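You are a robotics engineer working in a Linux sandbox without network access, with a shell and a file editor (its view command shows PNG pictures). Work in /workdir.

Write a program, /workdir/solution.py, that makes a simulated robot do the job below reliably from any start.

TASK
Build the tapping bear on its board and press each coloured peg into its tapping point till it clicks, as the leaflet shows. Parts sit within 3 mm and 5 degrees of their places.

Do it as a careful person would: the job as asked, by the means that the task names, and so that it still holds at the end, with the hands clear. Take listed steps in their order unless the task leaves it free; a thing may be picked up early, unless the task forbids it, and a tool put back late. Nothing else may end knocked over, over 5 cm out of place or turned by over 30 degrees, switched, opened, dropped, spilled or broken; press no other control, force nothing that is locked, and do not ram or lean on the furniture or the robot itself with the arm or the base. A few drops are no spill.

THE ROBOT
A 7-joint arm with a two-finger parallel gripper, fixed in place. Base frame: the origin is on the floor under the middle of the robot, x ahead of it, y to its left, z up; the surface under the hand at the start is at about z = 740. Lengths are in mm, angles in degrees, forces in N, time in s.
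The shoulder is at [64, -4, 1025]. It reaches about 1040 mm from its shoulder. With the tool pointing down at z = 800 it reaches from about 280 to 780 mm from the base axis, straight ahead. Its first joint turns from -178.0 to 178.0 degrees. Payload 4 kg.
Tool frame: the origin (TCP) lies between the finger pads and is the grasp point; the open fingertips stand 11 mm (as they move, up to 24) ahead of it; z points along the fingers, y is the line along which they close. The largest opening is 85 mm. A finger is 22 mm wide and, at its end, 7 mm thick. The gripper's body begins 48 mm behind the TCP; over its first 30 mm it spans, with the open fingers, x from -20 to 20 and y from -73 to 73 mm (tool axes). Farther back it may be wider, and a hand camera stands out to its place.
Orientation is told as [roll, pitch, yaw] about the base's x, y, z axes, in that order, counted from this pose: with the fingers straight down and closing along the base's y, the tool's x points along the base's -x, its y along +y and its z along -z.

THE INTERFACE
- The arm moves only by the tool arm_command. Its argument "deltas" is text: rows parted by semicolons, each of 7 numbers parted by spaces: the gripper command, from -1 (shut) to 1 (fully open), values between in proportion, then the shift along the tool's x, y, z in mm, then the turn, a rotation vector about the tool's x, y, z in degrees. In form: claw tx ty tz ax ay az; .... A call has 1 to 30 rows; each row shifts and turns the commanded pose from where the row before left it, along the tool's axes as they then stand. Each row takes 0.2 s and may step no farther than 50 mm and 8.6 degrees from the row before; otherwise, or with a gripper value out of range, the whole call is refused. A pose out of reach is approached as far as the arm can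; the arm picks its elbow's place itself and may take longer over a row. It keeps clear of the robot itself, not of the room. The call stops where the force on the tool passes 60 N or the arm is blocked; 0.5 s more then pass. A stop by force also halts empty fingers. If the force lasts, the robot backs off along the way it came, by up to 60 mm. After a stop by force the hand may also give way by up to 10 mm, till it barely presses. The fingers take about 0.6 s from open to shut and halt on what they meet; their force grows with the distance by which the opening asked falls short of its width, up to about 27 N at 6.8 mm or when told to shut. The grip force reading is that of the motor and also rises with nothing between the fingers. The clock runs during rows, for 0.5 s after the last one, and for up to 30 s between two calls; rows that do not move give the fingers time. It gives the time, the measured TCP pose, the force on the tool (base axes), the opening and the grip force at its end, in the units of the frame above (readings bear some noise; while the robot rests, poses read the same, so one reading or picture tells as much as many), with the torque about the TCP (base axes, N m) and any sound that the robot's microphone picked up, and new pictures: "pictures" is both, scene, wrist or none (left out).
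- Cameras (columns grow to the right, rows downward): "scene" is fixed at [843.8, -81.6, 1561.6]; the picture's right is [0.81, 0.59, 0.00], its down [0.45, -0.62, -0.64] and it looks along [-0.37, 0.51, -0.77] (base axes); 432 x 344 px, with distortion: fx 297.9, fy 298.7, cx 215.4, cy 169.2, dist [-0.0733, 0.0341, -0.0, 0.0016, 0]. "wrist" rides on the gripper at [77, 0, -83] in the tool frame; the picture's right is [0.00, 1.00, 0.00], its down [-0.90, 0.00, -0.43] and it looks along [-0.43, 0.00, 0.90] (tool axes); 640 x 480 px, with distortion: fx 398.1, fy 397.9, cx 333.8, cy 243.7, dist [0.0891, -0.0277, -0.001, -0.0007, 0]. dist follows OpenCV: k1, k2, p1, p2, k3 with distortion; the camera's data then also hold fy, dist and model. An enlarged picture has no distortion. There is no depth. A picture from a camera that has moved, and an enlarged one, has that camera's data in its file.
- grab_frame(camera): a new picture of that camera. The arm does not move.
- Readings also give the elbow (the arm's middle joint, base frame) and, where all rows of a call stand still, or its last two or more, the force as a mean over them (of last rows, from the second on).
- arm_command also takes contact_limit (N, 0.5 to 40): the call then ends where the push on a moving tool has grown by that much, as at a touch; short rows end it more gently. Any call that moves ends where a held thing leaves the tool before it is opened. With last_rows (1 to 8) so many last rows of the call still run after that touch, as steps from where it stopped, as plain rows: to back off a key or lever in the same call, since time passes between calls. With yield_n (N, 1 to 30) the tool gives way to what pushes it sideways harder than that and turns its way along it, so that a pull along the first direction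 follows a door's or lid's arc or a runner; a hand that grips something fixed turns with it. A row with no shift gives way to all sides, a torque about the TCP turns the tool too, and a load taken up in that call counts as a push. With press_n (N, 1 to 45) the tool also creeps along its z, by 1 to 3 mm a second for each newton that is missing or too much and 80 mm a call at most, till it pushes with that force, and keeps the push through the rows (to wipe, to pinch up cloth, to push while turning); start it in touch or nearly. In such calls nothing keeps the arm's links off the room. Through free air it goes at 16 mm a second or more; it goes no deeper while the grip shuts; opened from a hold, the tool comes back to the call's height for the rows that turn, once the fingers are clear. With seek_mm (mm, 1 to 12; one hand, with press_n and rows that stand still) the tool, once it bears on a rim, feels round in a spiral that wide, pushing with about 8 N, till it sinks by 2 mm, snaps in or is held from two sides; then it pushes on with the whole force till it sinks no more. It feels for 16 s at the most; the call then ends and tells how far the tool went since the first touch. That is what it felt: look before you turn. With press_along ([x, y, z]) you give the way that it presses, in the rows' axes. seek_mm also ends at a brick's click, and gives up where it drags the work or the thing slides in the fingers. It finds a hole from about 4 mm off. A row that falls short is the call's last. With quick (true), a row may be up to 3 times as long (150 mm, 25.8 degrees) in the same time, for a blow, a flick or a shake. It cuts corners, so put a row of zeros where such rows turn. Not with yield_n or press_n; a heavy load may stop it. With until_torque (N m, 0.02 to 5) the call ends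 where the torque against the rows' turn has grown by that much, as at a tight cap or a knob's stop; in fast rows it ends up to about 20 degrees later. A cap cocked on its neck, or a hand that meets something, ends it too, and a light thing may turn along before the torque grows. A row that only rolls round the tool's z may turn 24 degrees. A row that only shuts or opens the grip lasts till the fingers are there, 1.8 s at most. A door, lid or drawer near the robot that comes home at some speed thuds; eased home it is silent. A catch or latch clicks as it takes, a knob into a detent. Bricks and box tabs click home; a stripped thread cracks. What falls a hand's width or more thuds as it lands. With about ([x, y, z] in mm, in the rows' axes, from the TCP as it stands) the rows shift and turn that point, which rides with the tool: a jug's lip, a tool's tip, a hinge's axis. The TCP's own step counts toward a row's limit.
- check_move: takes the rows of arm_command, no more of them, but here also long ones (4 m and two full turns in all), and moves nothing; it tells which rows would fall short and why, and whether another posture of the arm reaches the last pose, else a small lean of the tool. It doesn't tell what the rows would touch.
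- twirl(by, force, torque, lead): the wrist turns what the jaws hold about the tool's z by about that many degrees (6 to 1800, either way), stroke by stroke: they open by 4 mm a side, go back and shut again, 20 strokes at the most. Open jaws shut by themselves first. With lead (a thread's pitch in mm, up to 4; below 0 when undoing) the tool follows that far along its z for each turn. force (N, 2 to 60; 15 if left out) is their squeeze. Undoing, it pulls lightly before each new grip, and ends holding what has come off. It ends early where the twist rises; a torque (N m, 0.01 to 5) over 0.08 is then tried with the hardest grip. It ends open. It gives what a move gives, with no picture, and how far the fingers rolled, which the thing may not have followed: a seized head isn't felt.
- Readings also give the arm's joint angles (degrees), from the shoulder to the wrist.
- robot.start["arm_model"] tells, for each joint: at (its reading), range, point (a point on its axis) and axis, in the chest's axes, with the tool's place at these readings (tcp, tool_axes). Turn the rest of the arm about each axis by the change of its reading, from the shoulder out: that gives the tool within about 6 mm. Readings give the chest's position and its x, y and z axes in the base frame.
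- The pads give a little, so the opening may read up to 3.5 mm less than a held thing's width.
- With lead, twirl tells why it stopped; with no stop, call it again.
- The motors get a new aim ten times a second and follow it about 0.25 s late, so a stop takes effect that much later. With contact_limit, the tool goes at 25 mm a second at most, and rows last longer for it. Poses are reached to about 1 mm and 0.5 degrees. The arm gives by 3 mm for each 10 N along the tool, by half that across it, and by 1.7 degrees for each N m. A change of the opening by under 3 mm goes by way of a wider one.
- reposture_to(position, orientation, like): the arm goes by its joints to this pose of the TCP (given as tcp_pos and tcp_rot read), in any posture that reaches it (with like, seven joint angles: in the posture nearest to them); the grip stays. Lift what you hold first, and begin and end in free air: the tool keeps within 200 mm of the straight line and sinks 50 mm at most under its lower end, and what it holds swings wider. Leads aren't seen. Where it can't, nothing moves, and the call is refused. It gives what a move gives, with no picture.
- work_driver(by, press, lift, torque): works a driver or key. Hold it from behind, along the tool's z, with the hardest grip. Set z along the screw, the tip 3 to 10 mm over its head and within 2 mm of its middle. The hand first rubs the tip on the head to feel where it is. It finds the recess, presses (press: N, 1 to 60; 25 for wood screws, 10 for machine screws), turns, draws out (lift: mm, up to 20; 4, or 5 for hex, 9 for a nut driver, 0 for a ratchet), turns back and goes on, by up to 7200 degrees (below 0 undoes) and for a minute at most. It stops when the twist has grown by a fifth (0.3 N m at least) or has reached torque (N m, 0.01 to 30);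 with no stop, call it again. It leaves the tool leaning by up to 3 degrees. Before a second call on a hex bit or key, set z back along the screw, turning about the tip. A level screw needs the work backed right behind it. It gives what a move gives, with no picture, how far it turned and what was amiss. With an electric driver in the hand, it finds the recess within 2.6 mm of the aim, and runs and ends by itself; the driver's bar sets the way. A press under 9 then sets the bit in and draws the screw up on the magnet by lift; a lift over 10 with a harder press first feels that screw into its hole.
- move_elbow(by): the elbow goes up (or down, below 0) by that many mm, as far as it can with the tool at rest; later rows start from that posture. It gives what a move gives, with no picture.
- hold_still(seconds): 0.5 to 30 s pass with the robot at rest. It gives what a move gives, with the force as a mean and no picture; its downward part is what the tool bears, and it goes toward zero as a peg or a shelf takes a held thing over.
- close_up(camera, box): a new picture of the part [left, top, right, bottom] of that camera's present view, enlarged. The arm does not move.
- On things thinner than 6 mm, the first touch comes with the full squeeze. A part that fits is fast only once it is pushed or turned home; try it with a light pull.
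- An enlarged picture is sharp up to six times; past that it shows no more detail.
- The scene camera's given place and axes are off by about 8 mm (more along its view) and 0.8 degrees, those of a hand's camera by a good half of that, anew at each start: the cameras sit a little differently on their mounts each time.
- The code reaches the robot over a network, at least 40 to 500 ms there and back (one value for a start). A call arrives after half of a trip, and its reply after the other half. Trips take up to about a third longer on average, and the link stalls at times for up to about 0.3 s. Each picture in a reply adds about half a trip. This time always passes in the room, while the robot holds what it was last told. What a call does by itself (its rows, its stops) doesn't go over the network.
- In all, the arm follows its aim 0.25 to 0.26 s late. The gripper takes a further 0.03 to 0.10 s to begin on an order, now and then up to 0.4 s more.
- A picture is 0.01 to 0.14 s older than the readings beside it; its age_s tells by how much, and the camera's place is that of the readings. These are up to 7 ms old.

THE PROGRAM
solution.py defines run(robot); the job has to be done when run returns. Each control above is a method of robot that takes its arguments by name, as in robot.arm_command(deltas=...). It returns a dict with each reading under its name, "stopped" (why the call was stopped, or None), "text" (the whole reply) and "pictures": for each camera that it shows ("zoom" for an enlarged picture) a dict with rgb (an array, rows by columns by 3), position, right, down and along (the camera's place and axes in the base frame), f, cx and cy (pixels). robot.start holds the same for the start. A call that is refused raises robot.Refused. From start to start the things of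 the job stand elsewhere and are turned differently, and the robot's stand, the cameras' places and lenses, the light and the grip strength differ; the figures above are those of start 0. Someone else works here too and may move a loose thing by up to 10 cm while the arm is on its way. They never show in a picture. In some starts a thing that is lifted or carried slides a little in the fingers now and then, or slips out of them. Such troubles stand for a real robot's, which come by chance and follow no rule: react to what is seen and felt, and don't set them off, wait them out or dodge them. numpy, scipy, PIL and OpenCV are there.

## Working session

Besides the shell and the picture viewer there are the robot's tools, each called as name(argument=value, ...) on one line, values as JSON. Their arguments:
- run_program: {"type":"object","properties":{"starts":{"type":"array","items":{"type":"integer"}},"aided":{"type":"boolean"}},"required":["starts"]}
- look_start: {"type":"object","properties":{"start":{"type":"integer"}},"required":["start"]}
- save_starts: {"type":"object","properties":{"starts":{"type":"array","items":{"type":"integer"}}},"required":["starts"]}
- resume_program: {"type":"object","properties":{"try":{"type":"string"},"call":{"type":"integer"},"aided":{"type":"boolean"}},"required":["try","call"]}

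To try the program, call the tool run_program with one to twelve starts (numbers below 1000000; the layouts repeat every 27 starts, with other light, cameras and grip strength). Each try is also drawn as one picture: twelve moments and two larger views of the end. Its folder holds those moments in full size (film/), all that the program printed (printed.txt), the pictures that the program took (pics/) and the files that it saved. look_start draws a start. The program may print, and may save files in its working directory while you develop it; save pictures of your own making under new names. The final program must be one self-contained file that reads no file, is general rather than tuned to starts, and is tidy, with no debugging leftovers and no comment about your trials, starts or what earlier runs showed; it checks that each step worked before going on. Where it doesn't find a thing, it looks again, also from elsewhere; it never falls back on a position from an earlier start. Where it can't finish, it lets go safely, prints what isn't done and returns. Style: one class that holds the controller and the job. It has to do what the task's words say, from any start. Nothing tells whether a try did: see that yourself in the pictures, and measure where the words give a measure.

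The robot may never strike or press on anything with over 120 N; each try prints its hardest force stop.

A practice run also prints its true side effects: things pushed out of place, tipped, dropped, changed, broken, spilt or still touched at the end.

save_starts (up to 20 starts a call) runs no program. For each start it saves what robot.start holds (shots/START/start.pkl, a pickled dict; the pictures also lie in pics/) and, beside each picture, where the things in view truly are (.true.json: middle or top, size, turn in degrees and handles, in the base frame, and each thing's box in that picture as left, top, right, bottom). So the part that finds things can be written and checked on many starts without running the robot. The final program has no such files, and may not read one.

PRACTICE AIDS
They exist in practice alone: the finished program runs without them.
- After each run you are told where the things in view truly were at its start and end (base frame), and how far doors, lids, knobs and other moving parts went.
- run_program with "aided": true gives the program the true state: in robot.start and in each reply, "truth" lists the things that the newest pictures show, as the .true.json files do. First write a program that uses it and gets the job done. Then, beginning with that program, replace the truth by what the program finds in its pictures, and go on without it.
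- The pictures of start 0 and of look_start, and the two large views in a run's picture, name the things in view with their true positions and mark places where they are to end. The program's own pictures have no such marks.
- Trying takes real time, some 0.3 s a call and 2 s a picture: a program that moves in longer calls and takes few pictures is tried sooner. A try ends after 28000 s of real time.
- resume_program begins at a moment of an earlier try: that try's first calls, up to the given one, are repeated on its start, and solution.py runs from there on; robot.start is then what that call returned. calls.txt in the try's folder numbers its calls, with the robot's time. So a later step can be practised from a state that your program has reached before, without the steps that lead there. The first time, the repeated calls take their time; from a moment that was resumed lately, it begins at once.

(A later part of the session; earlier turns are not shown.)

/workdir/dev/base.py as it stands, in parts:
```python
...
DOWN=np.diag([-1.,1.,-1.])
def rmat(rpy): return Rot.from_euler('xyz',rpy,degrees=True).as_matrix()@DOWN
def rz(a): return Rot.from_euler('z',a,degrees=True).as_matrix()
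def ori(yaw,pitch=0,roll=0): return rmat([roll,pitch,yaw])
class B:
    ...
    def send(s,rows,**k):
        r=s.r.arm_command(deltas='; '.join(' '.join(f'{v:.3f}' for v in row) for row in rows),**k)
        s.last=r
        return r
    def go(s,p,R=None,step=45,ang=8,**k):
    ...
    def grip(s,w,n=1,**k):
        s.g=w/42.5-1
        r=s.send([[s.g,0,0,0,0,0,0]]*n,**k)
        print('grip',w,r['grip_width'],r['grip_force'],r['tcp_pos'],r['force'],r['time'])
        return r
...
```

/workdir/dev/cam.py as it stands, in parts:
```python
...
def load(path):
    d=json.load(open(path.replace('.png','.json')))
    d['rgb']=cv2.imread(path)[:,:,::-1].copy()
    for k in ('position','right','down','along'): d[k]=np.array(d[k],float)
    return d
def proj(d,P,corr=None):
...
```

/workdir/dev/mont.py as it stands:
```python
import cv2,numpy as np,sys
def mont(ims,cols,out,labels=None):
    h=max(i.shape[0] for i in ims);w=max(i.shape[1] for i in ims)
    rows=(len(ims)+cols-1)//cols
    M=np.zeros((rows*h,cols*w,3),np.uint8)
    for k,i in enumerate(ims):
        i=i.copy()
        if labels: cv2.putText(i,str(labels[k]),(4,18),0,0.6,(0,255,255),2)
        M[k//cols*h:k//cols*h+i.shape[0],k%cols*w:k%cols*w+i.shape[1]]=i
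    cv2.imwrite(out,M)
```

run_program(starts=[0])

```text
start 0: the program ran to its end; ended at 96 s after 72 calls; force stops 0; side effects: none; picture: runs/008_start0/film.png
truly, at the start (base frame, mm): bear board middle [476.0, 464.0, 754.0], turned -41.0 degrees; bear body middle [788.0, 384.0, 754.0], turned -30.0 degrees; bear head middle [343.0, 730.0, 754.0], turned 158.0 degrees; bear arm middle [608.0, 299.0, 748.0], turned -26.0 degrees; bear arm middle [291.0, 578.0, 748.0], turned 138.0 degrees; bear leg middle [228.0, 519.0, 748.0], turned -128.0 degrees; bear leg middle [157.0, 625.0, 748.0], turned 91.0 degrees; red peg middle [650.0, 147.0, 755.0], turned -94.0 degrees; orange peg middle [641.0, 104.0, 755.0], turned -52.0 degrees; yellow peg middle [696.0, 257.0, 755.0], turned 5.0 degrees; green peg middle [491.0, 200.0, 755.0], turned 43.0 degrees; blue peg middle [665.0, 227.0, 755.0], turned -42.0 degrees; purple peg middle [514.0, 174.0, 755.0], turned 163.0 degrees; pink peg middle [635.0, 63.0, 755.0], turned -44.0 degrees; white peg middle [705.0, 148.0, 755.0], turned 161.0 degrees; peg block middle [569.0, 209.0, 748.0], turned -45.0 degrees
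truly, at the end (base frame, mm): bear board middle [476.0, 464.0, 754.0], turned -41.0 degrees; bear body middle [741.0, 439.0, 754.0], turned -30.0 degrees; bear head middle [343.0, 730.0, 754.0], turned 158.0 degrees; bear arm middle [608.0, 299.0, 748.0], turned -26.0 degrees; bear leg middle [228.0, 519.0, 748.0], turned -128.0 degrees; bear leg middle [157.0, 625.0, 748.0], turned 91.0 degrees; red peg middle [650.0, 147.0, 755.0], turned -94.0 degrees; orange peg middle [641.0, 104.0, 755.0], turned -52.0 degrees; yellow peg middle [696.0, 257.0, 755.0], turned 5.0 degrees; green peg middle [491.0, 200.0, 755.0], turned 43.0 degrees; blue peg middle [665.0, 227.0, 755.0], turned -42.0 degrees; purple peg middle [514.0, 174.0, 755.0], turned 163.0 degrees; pink peg middle [635.0, 63.0, 755.0], turned -44.0 degrees; white peg middle [473.0, 395.0, 769.0], turned 161.0 degrees; peg block middle [569.0, 209.0, 748.0], turned -45.0 degrees; leaflet middle [645.0, 775.0, 873.0], turned -35.0 degrees
9.7] [-0.1, -0.1, -130.9] [0.3, 0.2, -0.1] None [59.2, 51.9, 29.6, 78.1, -27.6, 57.3, 25.0] 82.3
[] []
go [472.5 394.8 797.3] -> [472.7, 395.2, 797.3] [-0.1, -0.2, -130.9] [0.2, -0.8, 0.2] None [59.1, 52.1, 29.5, 78.1, -27.6, 57.1, 25.1] 83.2
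[] []
go [472.5 394.8 795.8] -> [472.6, 395.3, 796.7] [-0.1, -0.1, -130.9] [-0.5, -0.2, 0.1] None [59.1, 52.1, 29.4, 78.2, -27.6, 57.0, 25.1] 84.2
[] []
go [472.5 394.8 794.3] -> [472.5, 395.2, 794.1] [-0.1, -0.2, -130.9] [0.4, 0.5, 0.7] None [59.0, 52.4, 29.3, 78.2, -27.7, 56.7, 25.2] 85.1
[] []
go [472.5 394.8 792.8] -> [472.6, 395.2, 793.4] [-0.1, -0.1, -130.9] [-0.1, 0.4, 0.3] None [59.0, 52.4, 29.3, 78.3, -27.7, 56.6, 25.2] 86.0
[] []
go [472.5 394.8 791.3] -> [472.6, 395.4, 792.0] [-0.1, -0.1, -130.9] [0.7, -0.1, 0.1] None [59.0, 52.5, 29.2, 78.3, -27.8, 56.5, 25.2] 87.0
[] []
go [472.5 394.8 789.8] -> [472.8, 395.5, 791.9] [-0.1, -0.1, -130.9] [0.0, 0.3, 1.5] None [59.0, 52.5, 29.2, 78.3, -27.8, 56.4, 25.2] 87.9
[] []
go [472.5 394.8 788.3] -> [472.9, 395.5, 791.9] [-0.1, -0.1, -130.9] [-0.6, -0.3, 5.3] None [58.9, 52.5, 29.2, 78.3, -27.8, 56.4, 25.2] 88.8
[] []
go [472.5 394.8 786.8] -> [473.0, 395.6, 791.9] [-0.1, -0.1, -130.9] [-0.2, -1.1, 7.4] None [58.9, 52.5, 29.2, 78.2, -27.8, 56.4, 25.2] 89.8
time: 89.8
tcp_pos: [473.0, 395.6, 791.9]
tcp_rot: [-0.1, -0.1, -130.9]
force: [-0.2, -1.1, 7.4]
torque: [-0.05, 0.03, 0.02]
grip_width: 14.9
grip_force: 27.4
joint angles: [58.9, 52.5, 29.2, 78.2, -27.8, 56.4, 25.2]
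elbow: [238.9, 285.5, 1277.5]
joints allow a turn about the tool's z of: [220.0, -210.0]
chest position: [-0.1, -0.2, 1024.8]
chest axes: [[1.0, 0.0, 0.0001], [0.0, 1.0, 0.0001], [-0.0001, -0.0001, 1.0]]
[] []
end [473.1, 395.7, 791.9] [-0.1, -0.1, -130.9] [-1.1, -1.0, 7.2] [-0.02, 0.04, -0.03] 14.9 26.5 90.9
grip 26 25.6 0.0 [473.1, 395.9, 791.8] [0.2, -0.3, -0.8] 92.6
go [473.  395.6 841.9] -> [471.9, 395.9, 837.3] [-0.1, -0.2, -130.9] [-0.4, 1.1, -0.2] None [59.4, 48.8, 30.0, 76.3, -25.4, 61.7, 23.4] 93.9
time: 93.9
tcp_pos: [471.9, 395.9, 837.3]
tcp_rot: [-0.1, -0.2, -130.9]
force: [-0.4, 1.1, -0.2]
torque: [0.02, 0.02, -0.03]
grip_width: 25.6
grip_force: 0.0
joint angles: [59.4, 48.8, 30.0, 76.3, -25.4, 61.7, 23.4]
elbow: [228.1, 268.2, 1298.9]
joints allow a turn about the tool's z of: [220.0, -200.0]
chest position: [0.0, -0.1, 1024.8]
chest axes: [[1.0, 0.0, 0.0], [0.0, 1.0, 0.0], [0.0, 0.0, 1.0]]
up [472.4, 395.1, 837.5] [-0.1, -0.2, -130.9] [-0.2, -0.1, -0.2] [-0.02, 0.01, 0.0] 25.6 0.2 95.0
```

```bash
cd /workdir; grep -vE '^(time|tcp_|force|torque|grip_|joint|elbow|chest|\[\] \[\])' runs/008_start0/printed.txt | cut -c1-150 | head -48; python3 -c "
import sys,glob;sys.path.insert(0,'dev')
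from mont import *
F=sorted(glob.glob('runs/008_start0/pics/*.png'))[2:]
mont([cv2.imread(f) for f in F[:3]+[f for f in F[3:] if 'zoom' in f][:3]],3,'dev/m1.png')
mont([cv2.resize(cv2.imread(f),None,fx=.6,fy=.6,interpolation=cv2.INTER_AREA) for f in F[3:] if 'wrist' in f],4,'dev/m2.png',[f[-13:] for f in F[3:] if 'wrist' in f])
"
```

```text
go [ 480.  300. 1050.] -> [479.9, 300.3, 1050.4] [-0.2, 30.0, -54.1] [-0.6, 0.2, 0.0] None [21.5, 33.3, 4.9, 67.3, -30.9, 90.4, 111.7] 2.3
go [ 600.  250. 1080.] -> [600.0, 250.6, 1079.9] [-0.2, 45.1, -144.2] [-0.2, 0.5, 0.3] None [34.2, 13.7, 19.8, 102.5, -43.1, 27.1, 51.6] 5.5
grip 20 19.7 0.1 [599.9, 250.4, 1079.5] [-0.2, 0.4, 0.2] 7.2
go [ 480.  300. 1050.] -> [480.7, 300.2, 1049.9] [0.2, -0.2, -53.9] [0.9, 0.1, 0.5] None [42.3, 28.9, 12.1, 67.6, -5.7, 83.8, 95.1] 10.8
go [ 550.  300. 1050.] -> [550.4, 300.8, 1050.5] [0.1, 0.0, -53.9] [-0.4, -0.1, 0.5] None [36.2, 38.2, 11.5, 51.2, -7.1, 91.0, 98.8] 12.0
go [550. 300. 950.] -> [549.2, 299.3, 950.3] [0.0, 20.2, -120.2] [0.1, -1.3, -0.8] None [39.3, 30.1, 21.7, 89.8, -30.9, 49.5, 55.9] 14.8
grip 70 69.9 0.2 [549.0, 299.4, 949.9] [0.7, 0.1, -0.1] 16.1
go [782.  373.1 840.4] -> [781.2, 369.8, 841.1] [-0.1, 25.0, -120.5] [-0.3, -1.3, -0.6] None [25.2, 69.3, 17.0, 30.8, -34.9, 63.6, 48.8] 18.3
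go [782.  373.1 790.4] -> [782.5, 372.7, 791.4] [0.0, 25.1, -120.6] [1.3, -1.1, 0.1] None [25.8, 72.6, 18.1, 32.9, -37.8, 58.9, 51.4] 19.8
go [782.  373.1 780.4] -> [782.7, 372.9, 781.1] [0.0, 25.1, -120.6] [-0.6, 0.9, 0.7] None [25.8, 73.3, 17.8, 33.0, -37.9, 58.1, 51.8] 21.1
at [782.7, 372.9, 781.3] [0.0, 25.1, -120.5] [0.0, 0.0, 0.1] [0.01, 0.02, 0.01] 69.9 0.0 22.3
grip 0 0.0 20.6 [782.6, 372.9, 781.2] [-0.4, 0.8, 0.3] 23.8
closed [782.6, 372.9, 781.2] [0.0, 25.1, -120.6] [0.2, -0.9, 0.5] [-0.01, 0.01, 0.02] 0.0 20.6 24.9
go [782.  373.1 830.4] -> [781.2, 373.1, 831.0] [0.0, 25.1, -120.6] [-0.7, 0.1, 0.1] None [25.8, 70.0, 18.2, 31.3, -36.4, 62.6, 49.3] 26.6
lifted [781.1, 373.5, 830.7] [0.0, 25.1, -120.6] [-0.2, -0.2, 0.0] [0.03, 0.03, 0.0] 0.0 21.0 27.7
go [430.5 410.9 830.4] -> [430.0, 409.9, 829.8] [0.2, 25.0, -131.0] [-0.5, 0.2, -0.1] None [58.5, 35.6, 15.6, 110.6, -44.7, 13.2, 43.1] 31.7
go [430.5 410.9 813.4] -> [430.0, 410.1, 812.0] [0.3, 24.9, -131.0] [-0.1, -0.4, 0.5] None [55.8, 37.5, 11.6, 111.0, -45.9, 10.0, 44.8] 33.0
above [430.2, 410.2, 812.4] [0.3, 24.9, -131.0] [0.1, 0.0, 0.3] [0.02, 0.0, 0.0] 0.0 20.6 34.2
go [430.8 411.5 814.4] -> [430.5, 411.7, 813.9] [0.2, 25.0, -131.0] [-0.1, -0.5, 0.1] None [56.1, 37.4, 12.1, 110.7, -45.8, 10.4, 44.5] 35.2
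corr [430.4, 411.5, 813.5] [0.3, 24.9, -131.0] [0.1, 0.2, -0.8] [-0.02, -0.04, 0.01] 0.0 20.7 36.3
go [430.9 410.9 814.3] -> [430.8, 410.6, 813.5] [0.2, 24.9, -131.0] [0.4, 0.8, -0.6] None [55.9, 37.4, 11.9, 110.8, -45.8, 10.4, 44.7] 37.3
corr [430.9, 410.6, 813.6] [0.3, 24.9, -131.0] [0.3, -0.2, 0.0] [0.01, -0.01, -0.03] 0.0 20.4 38.4
go [430.6 411.1 814.1] -> [430.9, 410.6, 813.6] [0.3, 24.9, -131.0] [0.4, -0.2, -0.1] None [55.9, 37.4, 11.9, 110.8, -45.8, 10.4, 44.7] 39.3
corr [430.8, 410.6, 813.6] [0.3, 24.9, -131.0] [-0.1, 0.6, 0.2] [0.03, 0.0, -0.03] 0.0 20.2 40.5
go [430.6 411.1 792.1] -> [430.1, 411.7, 792.5] [0.2, 24.9, -131.0] [-0.1, 0.1, 0.0] None [52.5, 39.9, 6.8, 111.2, -46.7, 6.1, 46.3] 43.4
down [430.2, 411.8, 792.9] [0.3, 24.9, -131.0] [-0.5, 0.9, 0.2] [-0.01, 0.0, -0.01] 0.0 20.3 44.5
want [430.51528559 410.85251202 794.39879894]
grip 70 70.0 0.1 [430.2, 411.8, 792.8] [0.2, -0.1, 0.4] 46.1
['mean force: [-0.11, 0.01, 0.28]'] []
go [430.6 411.1 862.1] -> [430.8, 411.5, 862.6] [0.2, 25.0, -131.0] [0.3, 0.4, 0.1] None [63.9, 32.7, 23.3, 108.9, -41.9, 19.8, 39.3] 47.7
done [431.0, 411.2, 862.8] [0.3, 24.9, -131.0] [0.4, 0.5, 0.3] [0.03, -0.01, -0.01] 70.0 0.1 48.8
go [450. 450. 900.] -> [450.4, 450.3, 900.9] [-0.2, 0.0, -40.9] [0.0, 0.2, -1.0] None [54.3, 45.9, 11.3, 64.6, -8.6, 70.6, 95.6] 52.0
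grip 34 34.0 0.0 [450.7, 450.0, 900.5] [0.4, 0.2, -0.3] 53.2
go [704.6 147.5 837.2] -> [703.7, 148.3, 837.0] [-0.2, -0.2, -131.0] [-0.7, 0.0, -0.7] None [23.2, 60.8, 29.8, 48.8, -26.6, 75.9, 48.5] 56.4
go [704.6 147.5 802.2] -> [705.4, 148.0, 803.0] [-0.1, -0.1, -130.9] [-0.1, -0.5, 0.4] None [23.1, 63.0, 28.9, 50.4, -26.9, 72.1, 49.0] 57.5
peg [704.9, 148.7, 803.2] [-0.1, -0.1, -130.9] [0.1, -0.3, 0.6] [-0.01, -0.01, -0.01] 34.0 0.0 58.6
go [704.6 147.5 777.2] -> [704.6, 147.7, 778.0] [-0.1, -0.1, -130.9] [-0.2, 0.1, 0.9] None [23.1, 64.6, 28.2, 51.7, -27.1, 69.2, 49.4] 60.2
at [704.6, 148.1, 778.5] [-0.1, -0.1, -130.9] [0.2, 0.7, -0.4] [-0.02, -0.03, 0.03] 34.0 0.1 61.4
grip 0 14.9 26.3 [704.6, 148.1, 778.4] [-0.5, 0.3, -0.7] 63.2
closed [704.6, 148.1, 778.4] [-0.1, -0.1, -130.9] [-0.7, -0.2, -0.4] [0.03, -0.02, 0.02] 14.9 26.9 64.3
go [704.6 147.5 837.2] -> [704.7, 148.2, 837.4] [-0.1, -0.1, -130.9] [-0.1, -0.6, -0.2] None [23.4, 60.9, 30.3, 48.6, -27.0, 76.0, 48.8] 65.8
lift [704.8, 148.1, 837.0] [-0.1, -0.1, -130.9] [-0.4, -0.1, -0.5] [0.0, 0.0, 0.0] 14.9 27.2 67.0
go [473.8 395.6 842.2] -> [475.6, 398.0, 843.3] [0.0, -0.2, -130.9] [-0.6, 0.4, -0.1] None [59.9, 49.2, 31.6, 74.9, -26.3, 63.3, 23.7] 69.7
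go [473.8 395.6 811.2] -> [475.4, 396.2, 811.3] [-0.1, -0.1, -130.9] [0.5, 0.7, -0.1] None [59.2, 51.3, 30.2, 77.0, -27.3, 59.1, 24.8] 71.2
above [475.1, 396.4, 811.6] [-0.1, -0.1, -130.9] [-1.0, -0.4, 1.0] [0.05, 0.0, -0.02] 14.9 26.6 72.4
go [472.5 394.8 810.8] -> [472.9, 396.1, 811.4] [-0.1, -0.1, -130.9] [0.9, -0.6, -0.6] None [59.4, 51.1, 30.1, 77.4, -27.2, 58.8, 24.7] 73.3
corr [473.1, 395.9, 811.4] [-0.1, -0.1, -130.9] [-0.4, 0.4, -0.4] [-0.04, -0.02, 0.02] 14.9 27.1 74.4
go [472.5 394.8 809.3] -> [473.1, 396.0, 808.9] [-0.1, -0.2, -130.9] [0.5, 0.2, 0.2] None [59.3, 51.3, 30.0, 77.4, -27.3, 58.6, 24.8] 75.8
```

View /workdir/dev/m1.png

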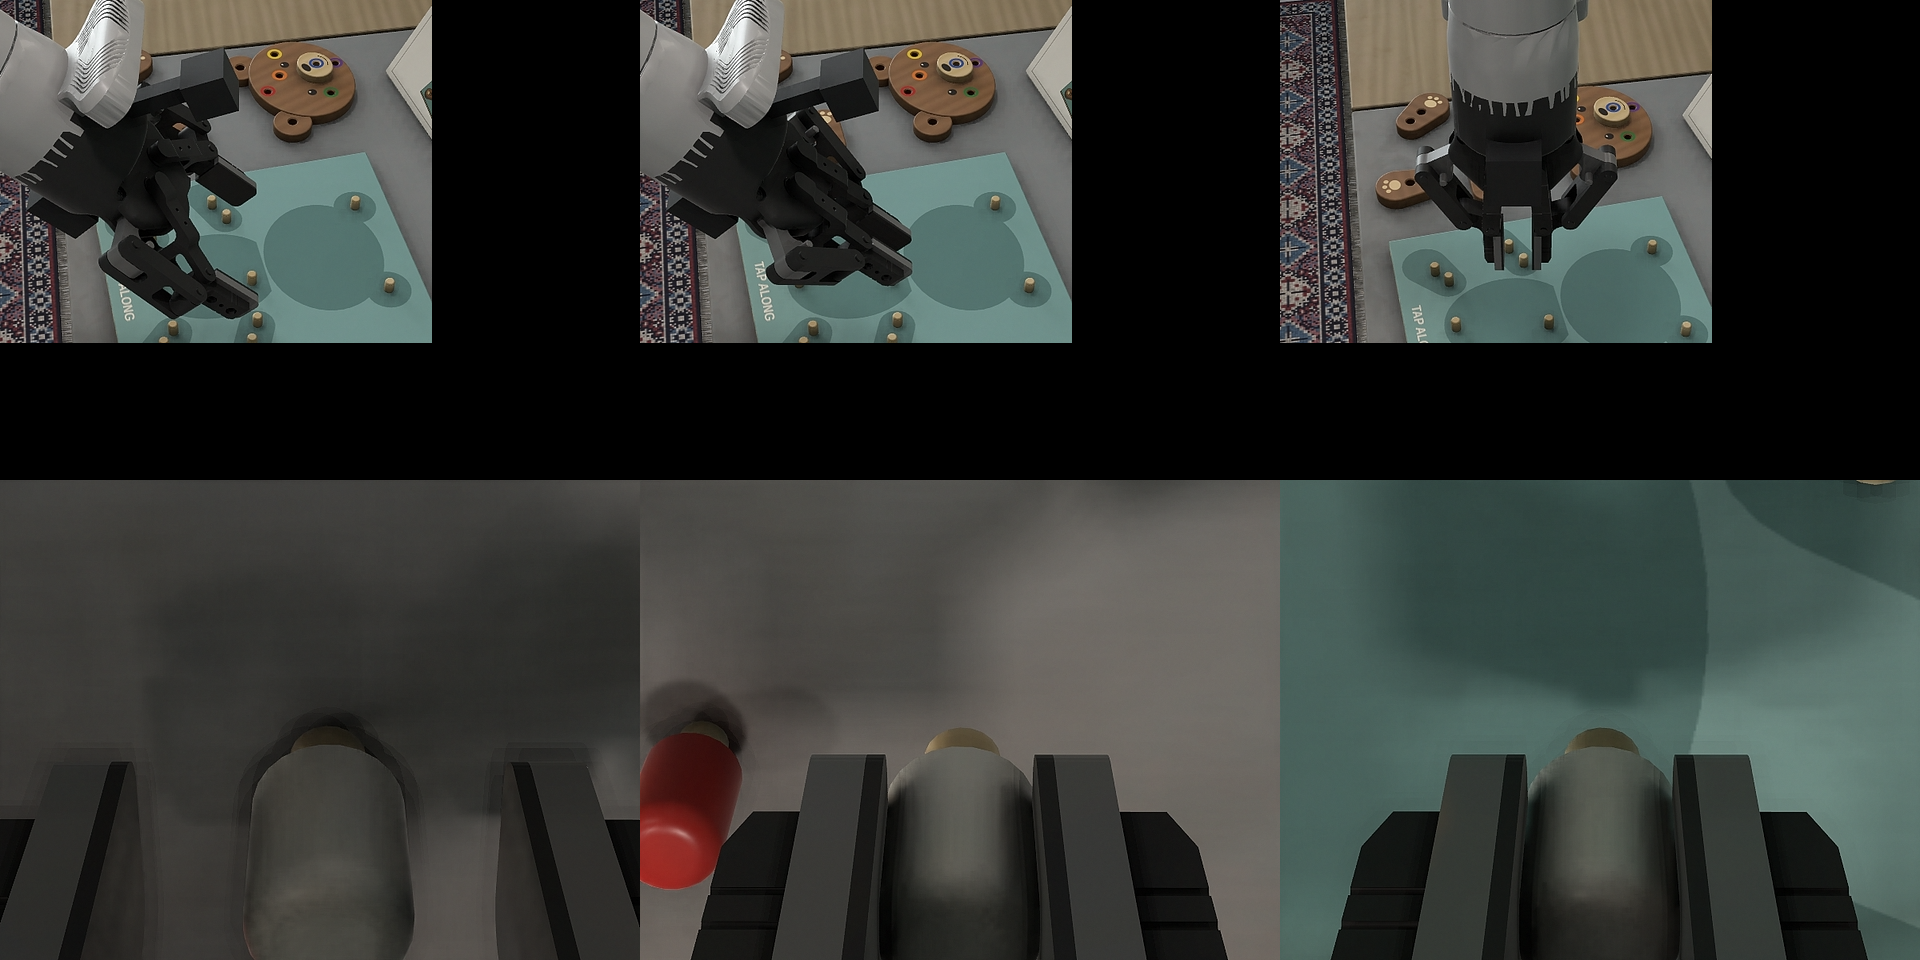

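View /workdir/dev/m2.png

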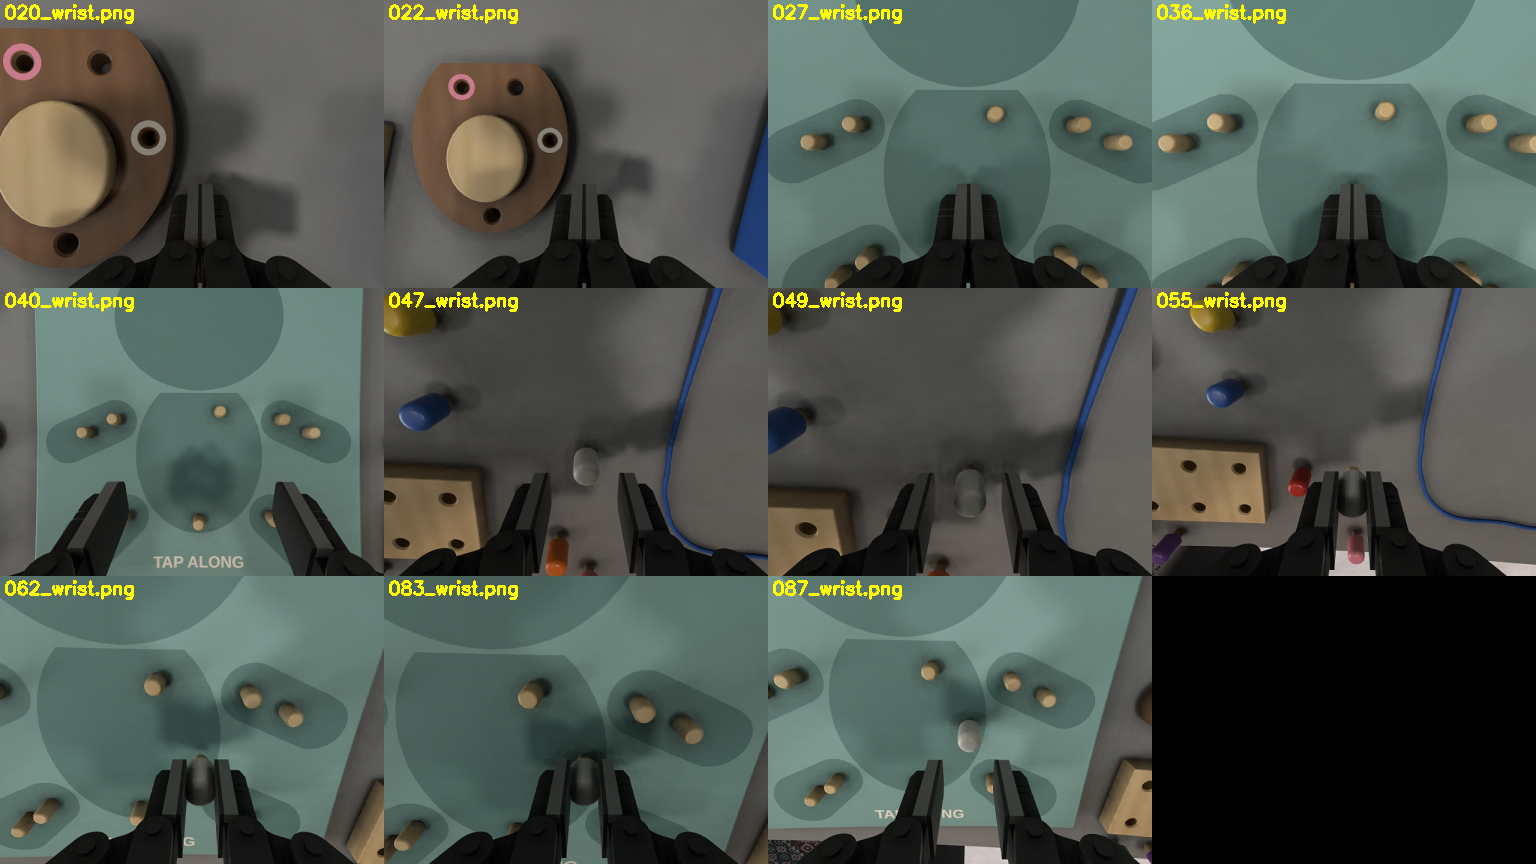

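```bash
cd /workdir; cat dev/base.py > solution.py; cat >> solution.py <<'E'
def run(robot):
    b=B(robot)
    def szoom():
        r=b.send([[b.g,0,0,0,0,0,0]]*2)
        c=robot.start['pictures']['scene'];q=b.p-75*b.R[:,2]-c['position'];u=c['cx']+c['f']*(q@c['right'])/(q@c['along']);v=c['cy']+c['f']*(q@c['down'])/(q@c['along'])
        z=robot.close_up(camera='scene',box=[int(u-76),int(v-60),int(u+76),int(v+60)])
        log.append((r['tcp_pos'],r['tcp_rot'],r['grip_width'],z['pictures']['zoom']))
    log=[]
    c=robot.start['pictures']['scene']
    P=np.array([640,200,1180.]);d=P-c['position']+[0,0,50];d/=np.linalg.norm(d)
    z=np.array([0,0,-1.]);z=z-d*(z@d);z/=np.linalg.norm(z)
    y=-d;R=np.array([np.cross(y,z),y,z]).T
    rpy=Rot.from_matrix(R@DOWN).as_euler('xyz',degrees=True);print(rpy)
    P=np.array([560,130,1150.])
    b.go([450,200,1100],ori(-90,0));b.go(P,R);szoom()
    b.grip(20);szoom()
    b.go(P,R@rz(-90));szoom();b.grip(50);szoom();b.grip(85);szoom()
    b.go(P,R@rz(-45));szoom()
    pickle.dump(log,open('log.pkl','wb'))
E
```

```text
(no output)
```

run_program(starts=[0], aided=true)

```text
start 0: the program ran to its end; ended at 23 s after 19 calls; force stops 0; side effects: none; picture: runs/009_start0/film.png
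truly, at the start (base frame, mm): bear board middle [476.0, 464.0, 754.0], turned -41.0 degrees; bear body middle [788.0, 384.0, 754.0], turned -30.0 degrees; bear head middle [343.0, 730.0, 754.0], turned 158.0 degrees; bear arm middle [608.0, 299.0, 748.0], turned -26.0 degrees; bear arm middle [291.0, 578.0, 748.0], turned 138.0 degrees; bear leg middle [228.0, 519.0, 748.0], turned -128.0 degrees; bear leg middle [157.0, 625.0, 748.0], turned 91.0 degrees; red peg middle [650.0, 147.0, 755.0], turned -94.0 degrees; orange peg middle [641.0, 104.0, 755.0], turned -52.0 degrees; yellow peg middle [696.0, 257.0, 755.0], turned 5.0 degrees; green peg middle [491.0, 200.0, 755.0], turned 43.0 degrees; blue peg middle [665.0, 227.0, 755.0], turned -42.0 degrees; purple peg middle [514.0, 174.0, 755.0], turned 163.0 degrees; pink peg middle [635.0, 63.0, 755.0], turned -44.0 degrees; white peg middle [705.0, 148.0, 755.0], turned 161.0 degrees; peg block middle [569.0, 209.0, 748.0], turned -45.0 degrees
truly, at the end (base frame, mm): bear board middle [476.0, 464.0, 754.0], turned -41.0 degrees; bear body middle [788.0, 384.0, 754.0], turned -30.0 degrees; bear head middle [343.0, 730.0, 754.0], turned 158.0 degrees; bear arm middle [608.0, 299.0, 748.0], turned -26.0 degrees; bear arm middle [291.0, 578.0, 748.0], turned 138.0 degrees; bear leg middle [228.0, 519.0, 748.0], turned -128.0 degrees; bear leg middle [157.0, 625.0, 748.0], turned 91.0 degrees; red peg middle [650.0, 147.0, 755.0], turned -94.0 degrees; orange peg middle [641.0, 104.0, 755.0], turned -52.0 degrees; yellow peg middle [696.0, 257.0, 755.0], turned 5.0 degrees; green peg middle [491.0, 200.0, 755.0], turned 43.0 degrees; blue peg middle [665.0, 227.0, 755.0], turned -42.0 degrees; purple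 peg middle [514.0, 174.0, 755.0], turned 163.0 degrees; pink peg middle [635.0, 63.0, 755.0], turned -44.0 degrees; white peg middle [705.0, 148.0, 755.0], turned 161.0 degrees; peg block middle [569.0, 209.0, 748.0], turned -45.0 degrees
[  43.64966836    0.         -144.10592874]
go [ 450.  200. 1100.] -> [450.7, 199.5, 1100.3] [-0.1, 0.1, -90.3] [-0.8, 0.2, 0.0] None [38.7, 17.3, 17.2, 76.3, -5.2, 87.2, 67.6] 3.0
go [ 560.  130. 1150.] -> [559.5, 130.5, 1149.3] [43.5, 0.2, -144.2] [-0.2, -0.1, 0.5] None [58.0, 25.0, 31.2, 73.7, 31.0, 80.6, 1.8] 5.6
grip 20 19.7 0.0 [559.3, 130.4, 1149.0] [0.5, -0.4, 0.0] 8.4
go [ 560.  130. 1150.] -> [559.5, 129.5, 1148.9] [-0.2, -43.6, -54.1] [0.4, -0.6, 0.0] None [48.7, 23.9, 15.8, 73.3, 37.5, 83.9, 87.4] 13.0
grip 50 50.7 0.0 [559.2, 129.5, 1149.8] [-0.7, -0.1, -0.5] 15.6
grip 85 84.9 0.0 [559.2, 129.5, 1149.8] [0.3, -1.1, 0.7] 18.4
go [ 560.  130. 1150.] -> [559.7, 130.5, 1149.5] [34.1, -28.9, -108.5] [-0.1, 0.3, 0.3] None [52.9, 24.2, 22.7, 73.5, 34.7, 82.3, 44.1] 21.8
```

```bash
cd /workdir; cat > dev/hand.py <<'E'
import sys,pickle;sys.path.insert(0,'dev')
from cam import *; from mont import *; from base import rmat
L=pickle.load(open('runs/009_start0/log.pkl','rb'))
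ims=[]
for i,ax in ((0,0),(1,0),(2,1),(4,1)):
    p,r,w,d=L[i];R=rmat(r);s=3.0
    A,Z=np.meshgrid(np.arange(-130,130,1/s),np.arange(-190,45,1/s))
    P=np.array(p)+A[...,None]*R[:,ax]+Z[...,None]*R[:,2]
    uv=proj(d,P).astype(np.float32);im=cv2.remap(d['rgb'][:,:,::-1],uv[...,0],uv[...,1],cv2.INTER_CUBIC)
    im=(255*(im/255.)**.6).astype(np.uint8);o=im.copy()
    for g in range(-120,121,20): cv2.line(o,(int((g+130)*s),0),(int((g+130)*s),999),(0,255,255),1);cv2.putText(im,str(g),(int((g+130)*s)-10,700),0,.4,(0,255,255),1)
    for g in range(-180,41,20): cv2.line(o,(0,int((g+190)*s)),(999,int((g+190)*s)),(0,255,255),1);cv2.putText(im,str(g),(0,int((g+190)*s)),0,.4,(0,255,255),1)
    ims.append(cv2.addWeighted(im,.75,o,.25,0))
mont(ims,2,'dev/m1.png')
E
python3 dev/hand.py
```

```text
(no output)
```

View /workdir/dev/m1.png

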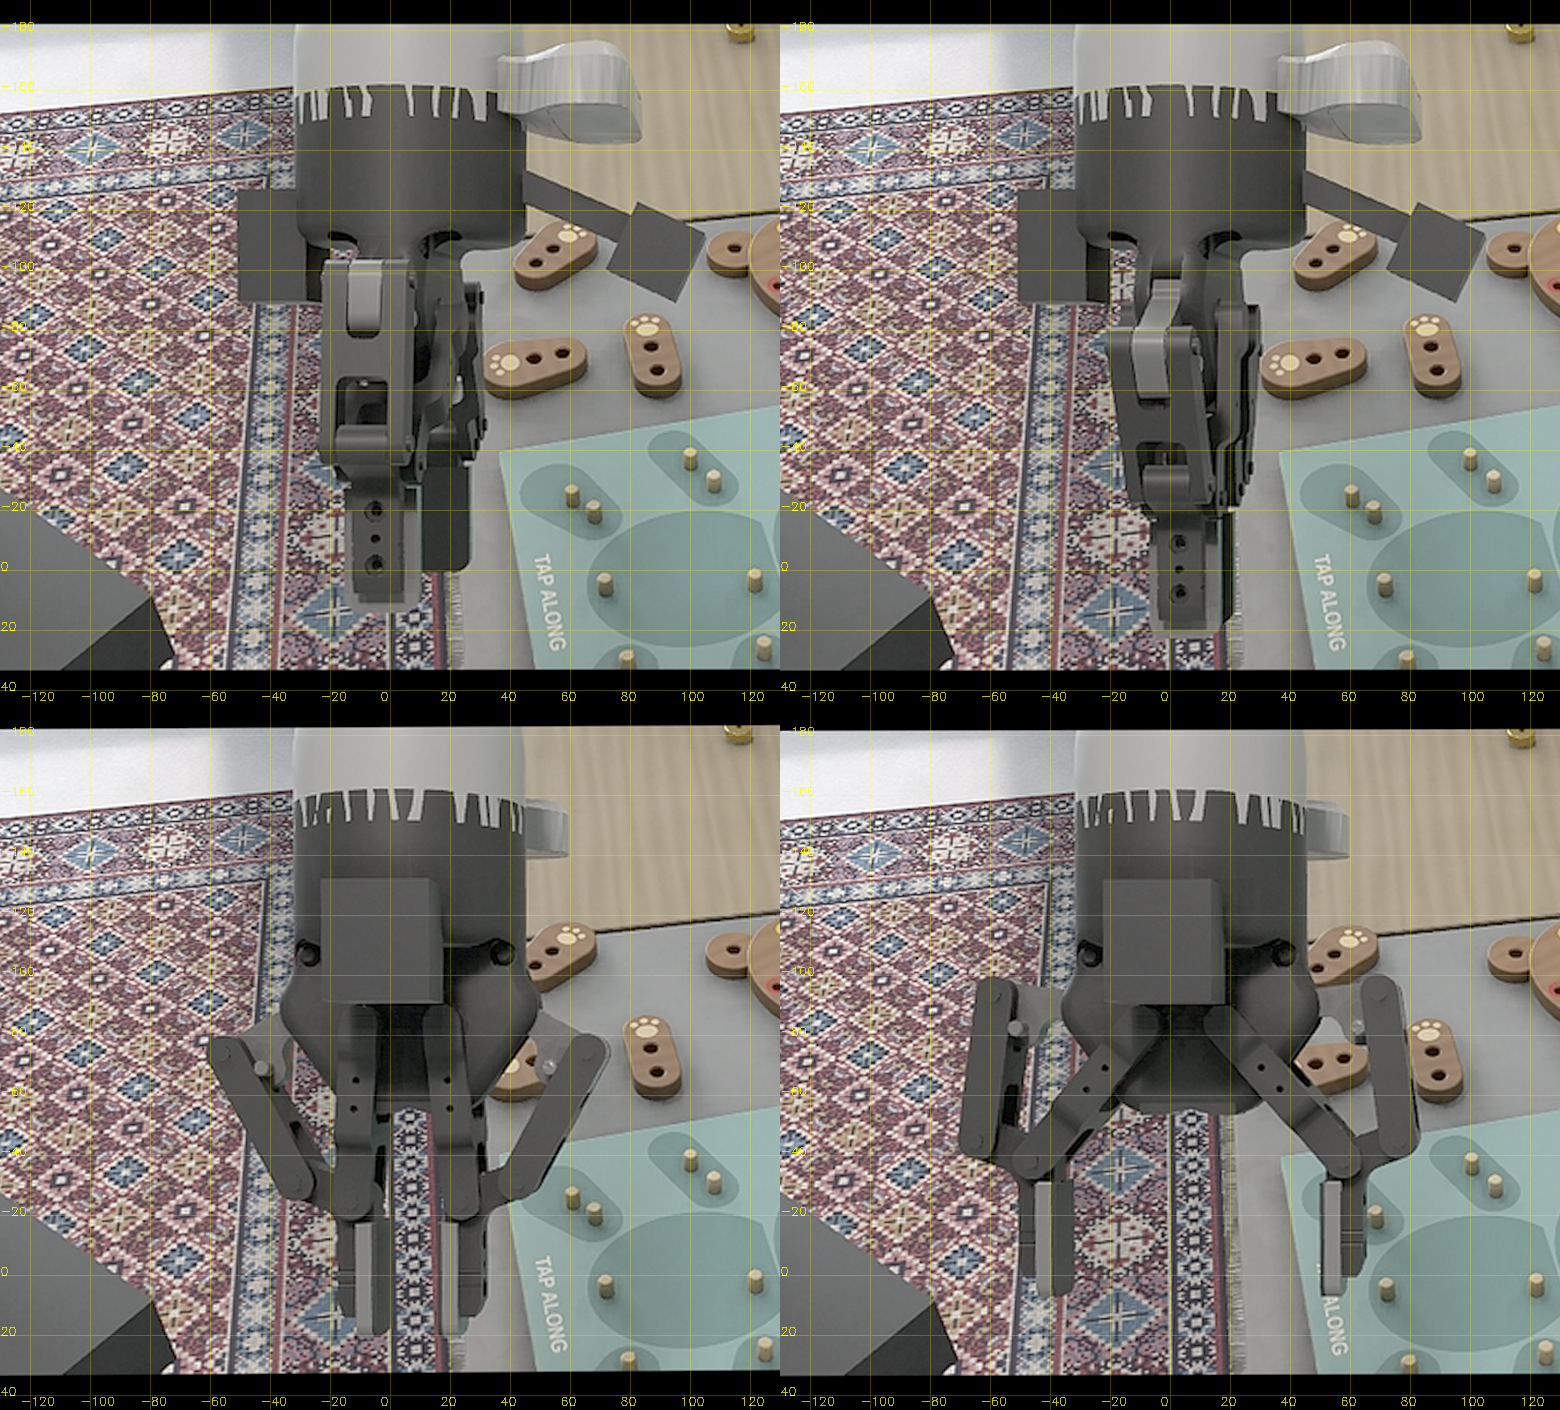

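```bash
mkdir -p /workdir/src; cd /workdir; cat > src/a_geometry.py <<'E'
"""Builds the tapping bear on its board and presses the eight pegs home.

The hand camera is calibrated on the board. Every thing is found and tracked by fitting its edges
in the pictures, also while it is held. Grasps are chosen against a height map of the table and the
arm's reach; what cannot go to its place in one move is first set down in a better pose.
"""
from itertools import product
from types import SimpleNamespace

import cv2
import numpy as np
from scipy.spatial.transform import Rotation


# ---------------------------------------------------------------------------------------------
# Poses are 4 x 4 matrices; lengths are in mm and angles in degrees.
# ---------------------------------------------------------------------------------------------

def frame(x=0.0, y=0.0, z=0.0, yaw=0.0, pitch=0.0, roll=0.0):
    (ca, cb, cc), (sa, sb, sc) = (f(np.radians([yaw, pitch, roll])) for f in (np.cos, np.sin))
    return np.array([[ca * cb, ca * sb * sc - sa * cc, ca * sb * cc + sa * sc, x],
                     [sa * cb, sa * sb * sc + ca * cc, sa * sb * cc - ca * sc, y],
                     [-sb, cb * sc, cb * cc, z],
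                     [0.0, 0.0, 0.0, 1.0]])


FINGERS_DOWN = np.diag([-1.0, 1.0, -1.0, 1.0])


def inverse(pose):
    out = np.eye(4)
    out[:3, :3] = pose[:3, :3].T
    out[:3, 3] = -pose[:3, :3].T @ pose[:3, 3]
    return out


def apply(pose, points):
    return np.asarray(points, float) @ pose[:3, :3].T + pose[:3, 3]


def raised(pose, height):
    return frame(z=height) @ pose


def nudged(pose, step, axes):
    """The pose shifted by step[:3] and turned about its own origin by step[3:], along given axes."""
    out = pose.copy()
    out[:3, :3] = cv2.Rodrigues(axes @ np.radians(step[3:]))[0] @ pose[:3, :3]
    out[:3, 3] += axes @ step[:3]
    return out


def heading(vector):
    return np.degrees(np.arctan2(vector[1], vector[0]))


def wrap(angle):
    return (angle + 180.0) % 360.0 - 180.0


def lean(pose):
    """The angle of the pose's z axis from the vertical."""
    return np.degrees(np.arccos(np.clip(pose[2, 2], -1.0, 1.0)))


def gap(a, b):
    """The level distance between two poses."""
    return np.linalg.norm(a[:2, 3] - b[:2, 3])


def turn_between(a, b):
    return np.degrees(np.arccos(np.clip((np.trace(a[:3, :3].T @ b[:3, :3]) - 1) / 2, -1.0, 1.0)))


def unit(vectors):
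    return vectors / (np.linalg.norm(vectors, axis=-1, keepdims=True) + 1e-9)


def oval(x, y, a, b=None, start=0.0, end=360.0):
    t = np.radians(np.linspace(start, end, 48, endpoint=end - start < 360))
    return np.c_[x + a * np.cos(t), y + (b or a) * np.sin(t)]


def oblong(a, b):
    return np.array([[-a, -b], [a, -b], [a, b], [-a, b]], float)


def hull(points):
    return cv2.convexHull(np.asarray(points, np.float32))[:, 0].astype(float)


def moved(pose, outline, z=0.0):
    return apply(pose, np.c_[outline, np.full(len(outline), z)])


def inside(outline, points, margin=0.0):
    """Which points lie in a convex, counter-clockwise outline that has grown by the margin."""
    along = unit(np.roll(outline, -1, 0) - outline)
    outward = np.c_[along[:, 1], -along[:, 0]]
    return (points @ outward.T - (outline * outward).sum(1)).max(-1) < margin


def walk(outline, spacing):
    """Evenly spaced points on a closed outline (further columns ride along), with outward normals."""
    ring = np.vstack([outline, outline[:1]])
    run = np.r_[0.0, np.cumsum(np.linalg.norm(np.diff(ring[:, :2], axis=0), axis=1))]
    count = max(8, int(run[-1] / spacing))
    at = (np.arange(count) + 0.5) * run[-1] / count
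    points = np.stack([np.interp(at, run, column) for column in ring.T], 1)
    along = unit(np.diff(ring[:, :2], axis=0))[np.searchsorted(run, at) - 1]
    return points, np.c_[along[:, 1], -along[:, 0]]


def paint(canvas, outline, value):
    cv2.fillConvexPoly(canvas, np.round(np.clip(outline, -2e4, 2e4) * 16).astype(np.int32), value, shift=4)


def disc(radius):
    return cv2.getStructuringElement(cv2.MORPH_ELLIPSE, (2 * int(radius) + 1,) * 2)


E
cat > src/b_kit.py <<'E'
# ---------------------------------------------------------------------------------------------
# The kit. A flat part is a stack of convex faces (outline, height, colour, is it a raised solid).
# ---------------------------------------------------------------------------------------------

PAINT = dict(grey=(115, 115, 112), brown=(130, 92, 66), cream=(190, 160, 110), teal=(112, 146, 136),
             shade=(85, 115, 106), hole=(45, 32, 24), black=(48, 48, 45), paper=(185, 182, 172),
             red=(135, 30, 30), orange=(195, 100, 45), yellow=(195, 160, 45), green=(42, 92, 45),
             blue=(50, 78, 140), purple=(88, 52, 110), pink=(185, 105, 120), white=(185, 180, 170))
BOARD_TOP, PART_TOP, KNOB_TOP = 14.0, 16.0, 28.0
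PEG_RADIUS, PEG_LENGTH, STEM_RADIUS, STEM_LENGTH = 7.5, 30.0, 4.0, 10.0

# The places on the board and the tapping points in their parts, both in the leaflet's order.
PLACES = [('body', frame(0.2, -56.7, BOARD_TOP)), ('head', frame(0.0, 74.85, BOARD_TOP)),
          ('arm', frame(92.45, -30.05, BOARD_TOP, -24.9)), ('arm', frame(-92.55, -30.05, BOARD_TOP, 204.9)),
          ('leg', frame(79.85, -115.7, BOARD_TOP, -34.6)), ('leg', frame(-79.95, -115.7, BOARD_TOP, 214.6))]
POINTS = dict(red=('head', (-0.05, 42.9, PART_TOP)), orange=('head', (17.1, 14.6, PART_TOP)),
              yellow=('head', (54.5, -2.6, PART_TOP)), green=('head', (-42.45, -20.8, PART_TOP)),
              purple=('head', (0.0, -57.55, PART_TOP)), blue=('head', (0.0, -27.8, KNOB_TOP)),
              pink=('body', (-20.15, 44.55, PART_TOP)), white=('body', (42.6, 5.35, PART_TOP)))
HOLES = dict(body=[(17.7, 43.6), (-0.5, -49.7)], head=[(58.4, 45.95), (-58.4, 45.95)],
             arm=[(-24.0, 0.0), (2.15, 0.0)], leg=[(-21.9, 0.0), (-0.8, 0.0)],
             block=list(product((-54.0, -18.0, 18.0, 54.0), (-19.7, 19.7))))


def tone(rgb):
    """Colours as log chroma (two channels) and log brightness: light and shade only shift the last."""
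    logs = np.log(np.asarray(rgb, np.float32) + 8)
    return logs @ np.array([[1, 0, 0.2], [-1, -1, 0.2], [0, 1, 0.2]], np.float32)


TONES = {name: tone(rgb) for name, rgb in PAINT.items()}


def faces_of(kind):
    def holes(z):
        return [(oval(x, y, 5.4), z, 'hole', False) for x, y in HOLES[kind]]

    def rings(z):
        return [(oval(x, y, radius), z, colour, False)
                for name, (part, (x, y, height)) in POINTS.items() if (part, height) == (kind, z)
                for radius, colour in ((9.25, name), (5.7, 'hole' if z == PART_TOP else 'cream'))]

    def paw(x):
        return [(outline, PART_TOP, 'cream', False) for outline in
                (oval(x, 0, 6.65, 8.2), oval(x + 12.05, 0, 2.9), oval(x + 9, 8.1, 2.9), oval(x + 9, -8.1, 2.9))]

    if kind == 'body':
        return ([(oval(0, 6.6, 55.2, 68.0, 126.5, 413.5), 15.3, 'brown', True)] + holes(15.3) + rings(PART_TOP)
                + [(oval(0, -7.1, 25.9, 29.9), 27.1, 'cream', True)])
    if kind == 'head':
        return ([(oval(x, y, 22.9), 12.6, 'brown', True) for x, y in HOLES[kind]] + holes(12.6)
                + [(oval(0, -6.3, 72.2, 62.3), 15.1, 'brown', True)] + rings(PART_TOP)
                + [(oval(x, -1.6, 5.5), PART_TOP, 'black', False) for x in (-30.35, 30.35)]
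                + [(oval(0, -25.75, 23.8, 20.8), 27.1, 'cream', True)] + rings(KNOB_TOP)
                + [(oval(0, -12.7, 8.0, 4.65), KNOB_TOP, 'black', False)])
    if kind == 'arm':
        return [(hull([*oval(-22, 0, 18), *oval(22, 0, 18)]), 15.1, 'brown', True)] + holes(15.3) + paw(20.35)
    if kind == 'leg':
        return ([(hull([*oval(-21.7, 0, 18.1), *oval(17.5, 0, 22.6, 24.7)]), 15.1, 'brown', True)]
                + holes(15.3) + paw(17.85))
    if kind == 'block':
        return [(oblong(70, 35), PART_TOP, 'cream', True)] + holes(15.3)
    shades = [moved(place, outline)[:, :2] for part, place in PLACES
              for outline, z, _, solid in faces_of(part) if solid and z < PART_TOP]
    dowels = [point for part, place in PLACES for point in moved(place, HOLES[part])]
    return ([(oblong(138, 158), BOARD_TOP, 'teal', True)]
            + [(outline, BOARD_TOP, 'shade', False) for outline in shades]
            + [(oval(x, y, 4.2), KNOB_TOP - 0.2, 'cream', True) for x, y, _ in dowels])


def model_of(kind):
    """A flat part's visible edges, with the colour step at each, and a small plan view of it."""
    faces = faces_of(kind)
    edges = []
    for index, (outline, z, colour, solid) in enumerate(faces):
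        points, normals = walk(outline, np.clip(np.ptp(outline) / 9, 2.5, 7.0))
        beside = np.tile(TONES['grey'], (len(points), 1))
        shown = np.ones(len(points), bool)
        for other, (cover, _, other_colour, _) in enumerate(faces):
            if other < index:
                beside[inside(cover, points + normals * 0.7)] = TONES[other_colour]
            elif other > index:
                shown &= ~inside(cover, points, 0.7)
        step = TONES[colour] - beside
        shown &= np.linalg.norm(step, axis=1) > 0.05
        ones = np.ones(len(points))
        edges.append(np.c_[points, z * ones, normals, 0 * ones, step, solid * ones][shown])
    edges = np.vstack(edges)
    half = np.abs(edges[:, :2]).max(0)
    cell = 5.0 if kind == 'board' else 2.5
    cells = np.ceil(half / cell).astype(int) + 2
    plan = np.tile(TONES['grey'], (cells[1] * 8, cells[0] * 8, 1))
    for outline, _, colour, _ in faces:
        paint(plan, (outline / cell + cells) * 4 - 0.5, TONES[colour].tolist())
    return SimpleNamespace(solids=[(outline, np.ceil(z + 0.1)) for outline, z, _, solid in faces if solid],
                           faces=faces, points=edges[:, :3], normals=edges[:, 3:6], steps=edges[:, 6:9],
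                           rim=edges[:, 9] > 0, cell=cell, top=faces[0][1],
                           plan=cv2.resize(plan, None, fx=0.25, fy=0.25, interpolation=cv2.INTER_AREA))


def lathe(*profile):
    return np.vstack([np.c_[oval(0, 0, radius), np.full(48, z)] for radius, z in profile])


MODELS = {kind: model_of(kind) for kind in ('board', 'body', 'head', 'arm', 'leg', 'block')}

# A peg's origin is the middle of its cap, and its z axis points from the stem to the cap.
CAP_HALF = (PEG_LENGTH - STEM_LENGTH) / 2
PEG_FOOT = CAP_HALF + STEM_LENGTH
CAP = lathe((PEG_RADIUS, -CAP_HALF), (PEG_RADIUS, CAP_HALF - 3.0), (6.8, CAP_HALF - 1.0), (4.8, CAP_HALF))
STEM = lathe((STEM_RADIUS - 0.7, -PEG_FOOT), (STEM_RADIUS, 1.0 - PEG_FOOT), (STEM_RADIUS, -CAP_HALF))


E
python3 - <<'E'
import sys,pickle;sys.path.insert(0,'dev')
from cam import *; from mont import *
ims=[];lab=[]
for s in [4,6,9,12,15,20]:
    st,L=pickle.load(open(f'runs/007_start{s}/log.pkl','rb'))
    for i in (6,7):
        ims.append(cv2.resize(L[i][1]['pictures']['wrist']['rgb'][:,:,::-1],None,fx=.6,fy=.6,interpolation=cv2.INTER_AREA));lab.append(s)
    print([t for t in L[7][1]['truth'] if t['name']=='leaflet'])
print(set((t['name'],tuple(t['size'])) for s in [4,6,9,12,15,20] for n,r in pickle.load(open(f'runs/007_start{s}/log.pkl','rb'))[1] for t in r['truth'] if 'peg' not in t['name'] and 'bear' not in t['name']))
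mont(ims,4,'dev/m1.png',lab)
E
```

```text
[{'name': 'leaflet', 'centre': [952.0, 390.0, 873.0], 'size': [420.0, 193.0, 265.0], 'yaw': -86.0, 'tilt': 0, 'foot_top_z': [740.0, 1005.0]}]
[{'name': 'leaflet', 'centre': [768.0, 577.0, 873.0], 'size': [420.0, 193.0, 265.0], 'yaw': -48.0, 'tilt': 0, 'foot_top_z': [740.0, 1005.0]}]
[{'name': 'leaflet', 'centre': [684.0, 732.0, 873.0], 'size': [420.0, 193.0, 265.0], 'yaw': -37.0, 'tilt': 0, 'foot_top_z': [740.0, 1005.0]}]
[{'name': 'leaflet', 'centre': [678.0, 581.0, 873.0], 'size': [420.0, 193.0, 265.0], 'yaw': -44.0, 'tilt': 0, 'foot_top_z': [740.0, 1005.0]}]
[{'name': 'leaflet', 'centre': [971.0, 270.0, 873.0], 'size': [420.0, 193.0, 265.0], 'yaw': -93.0, 'tilt': 0, 'foot_top_z': [740.0, 1005.0]}]
[{'name': 'leaflet', 'centre': [730.0, 725.0, 873.0], 'size': [420.0, 193.0, 265.0], 'yaw': -30.0, 'tilt': 0, 'foot_top_z': [740.0, 1005.0]}]
{('leaflet', (420.0, 193.0, 265.0)), ('blue plug', (13.0, 13.0, 56.0)), ('blue palm pad', (82.0, 130.0, 60.0))}
```

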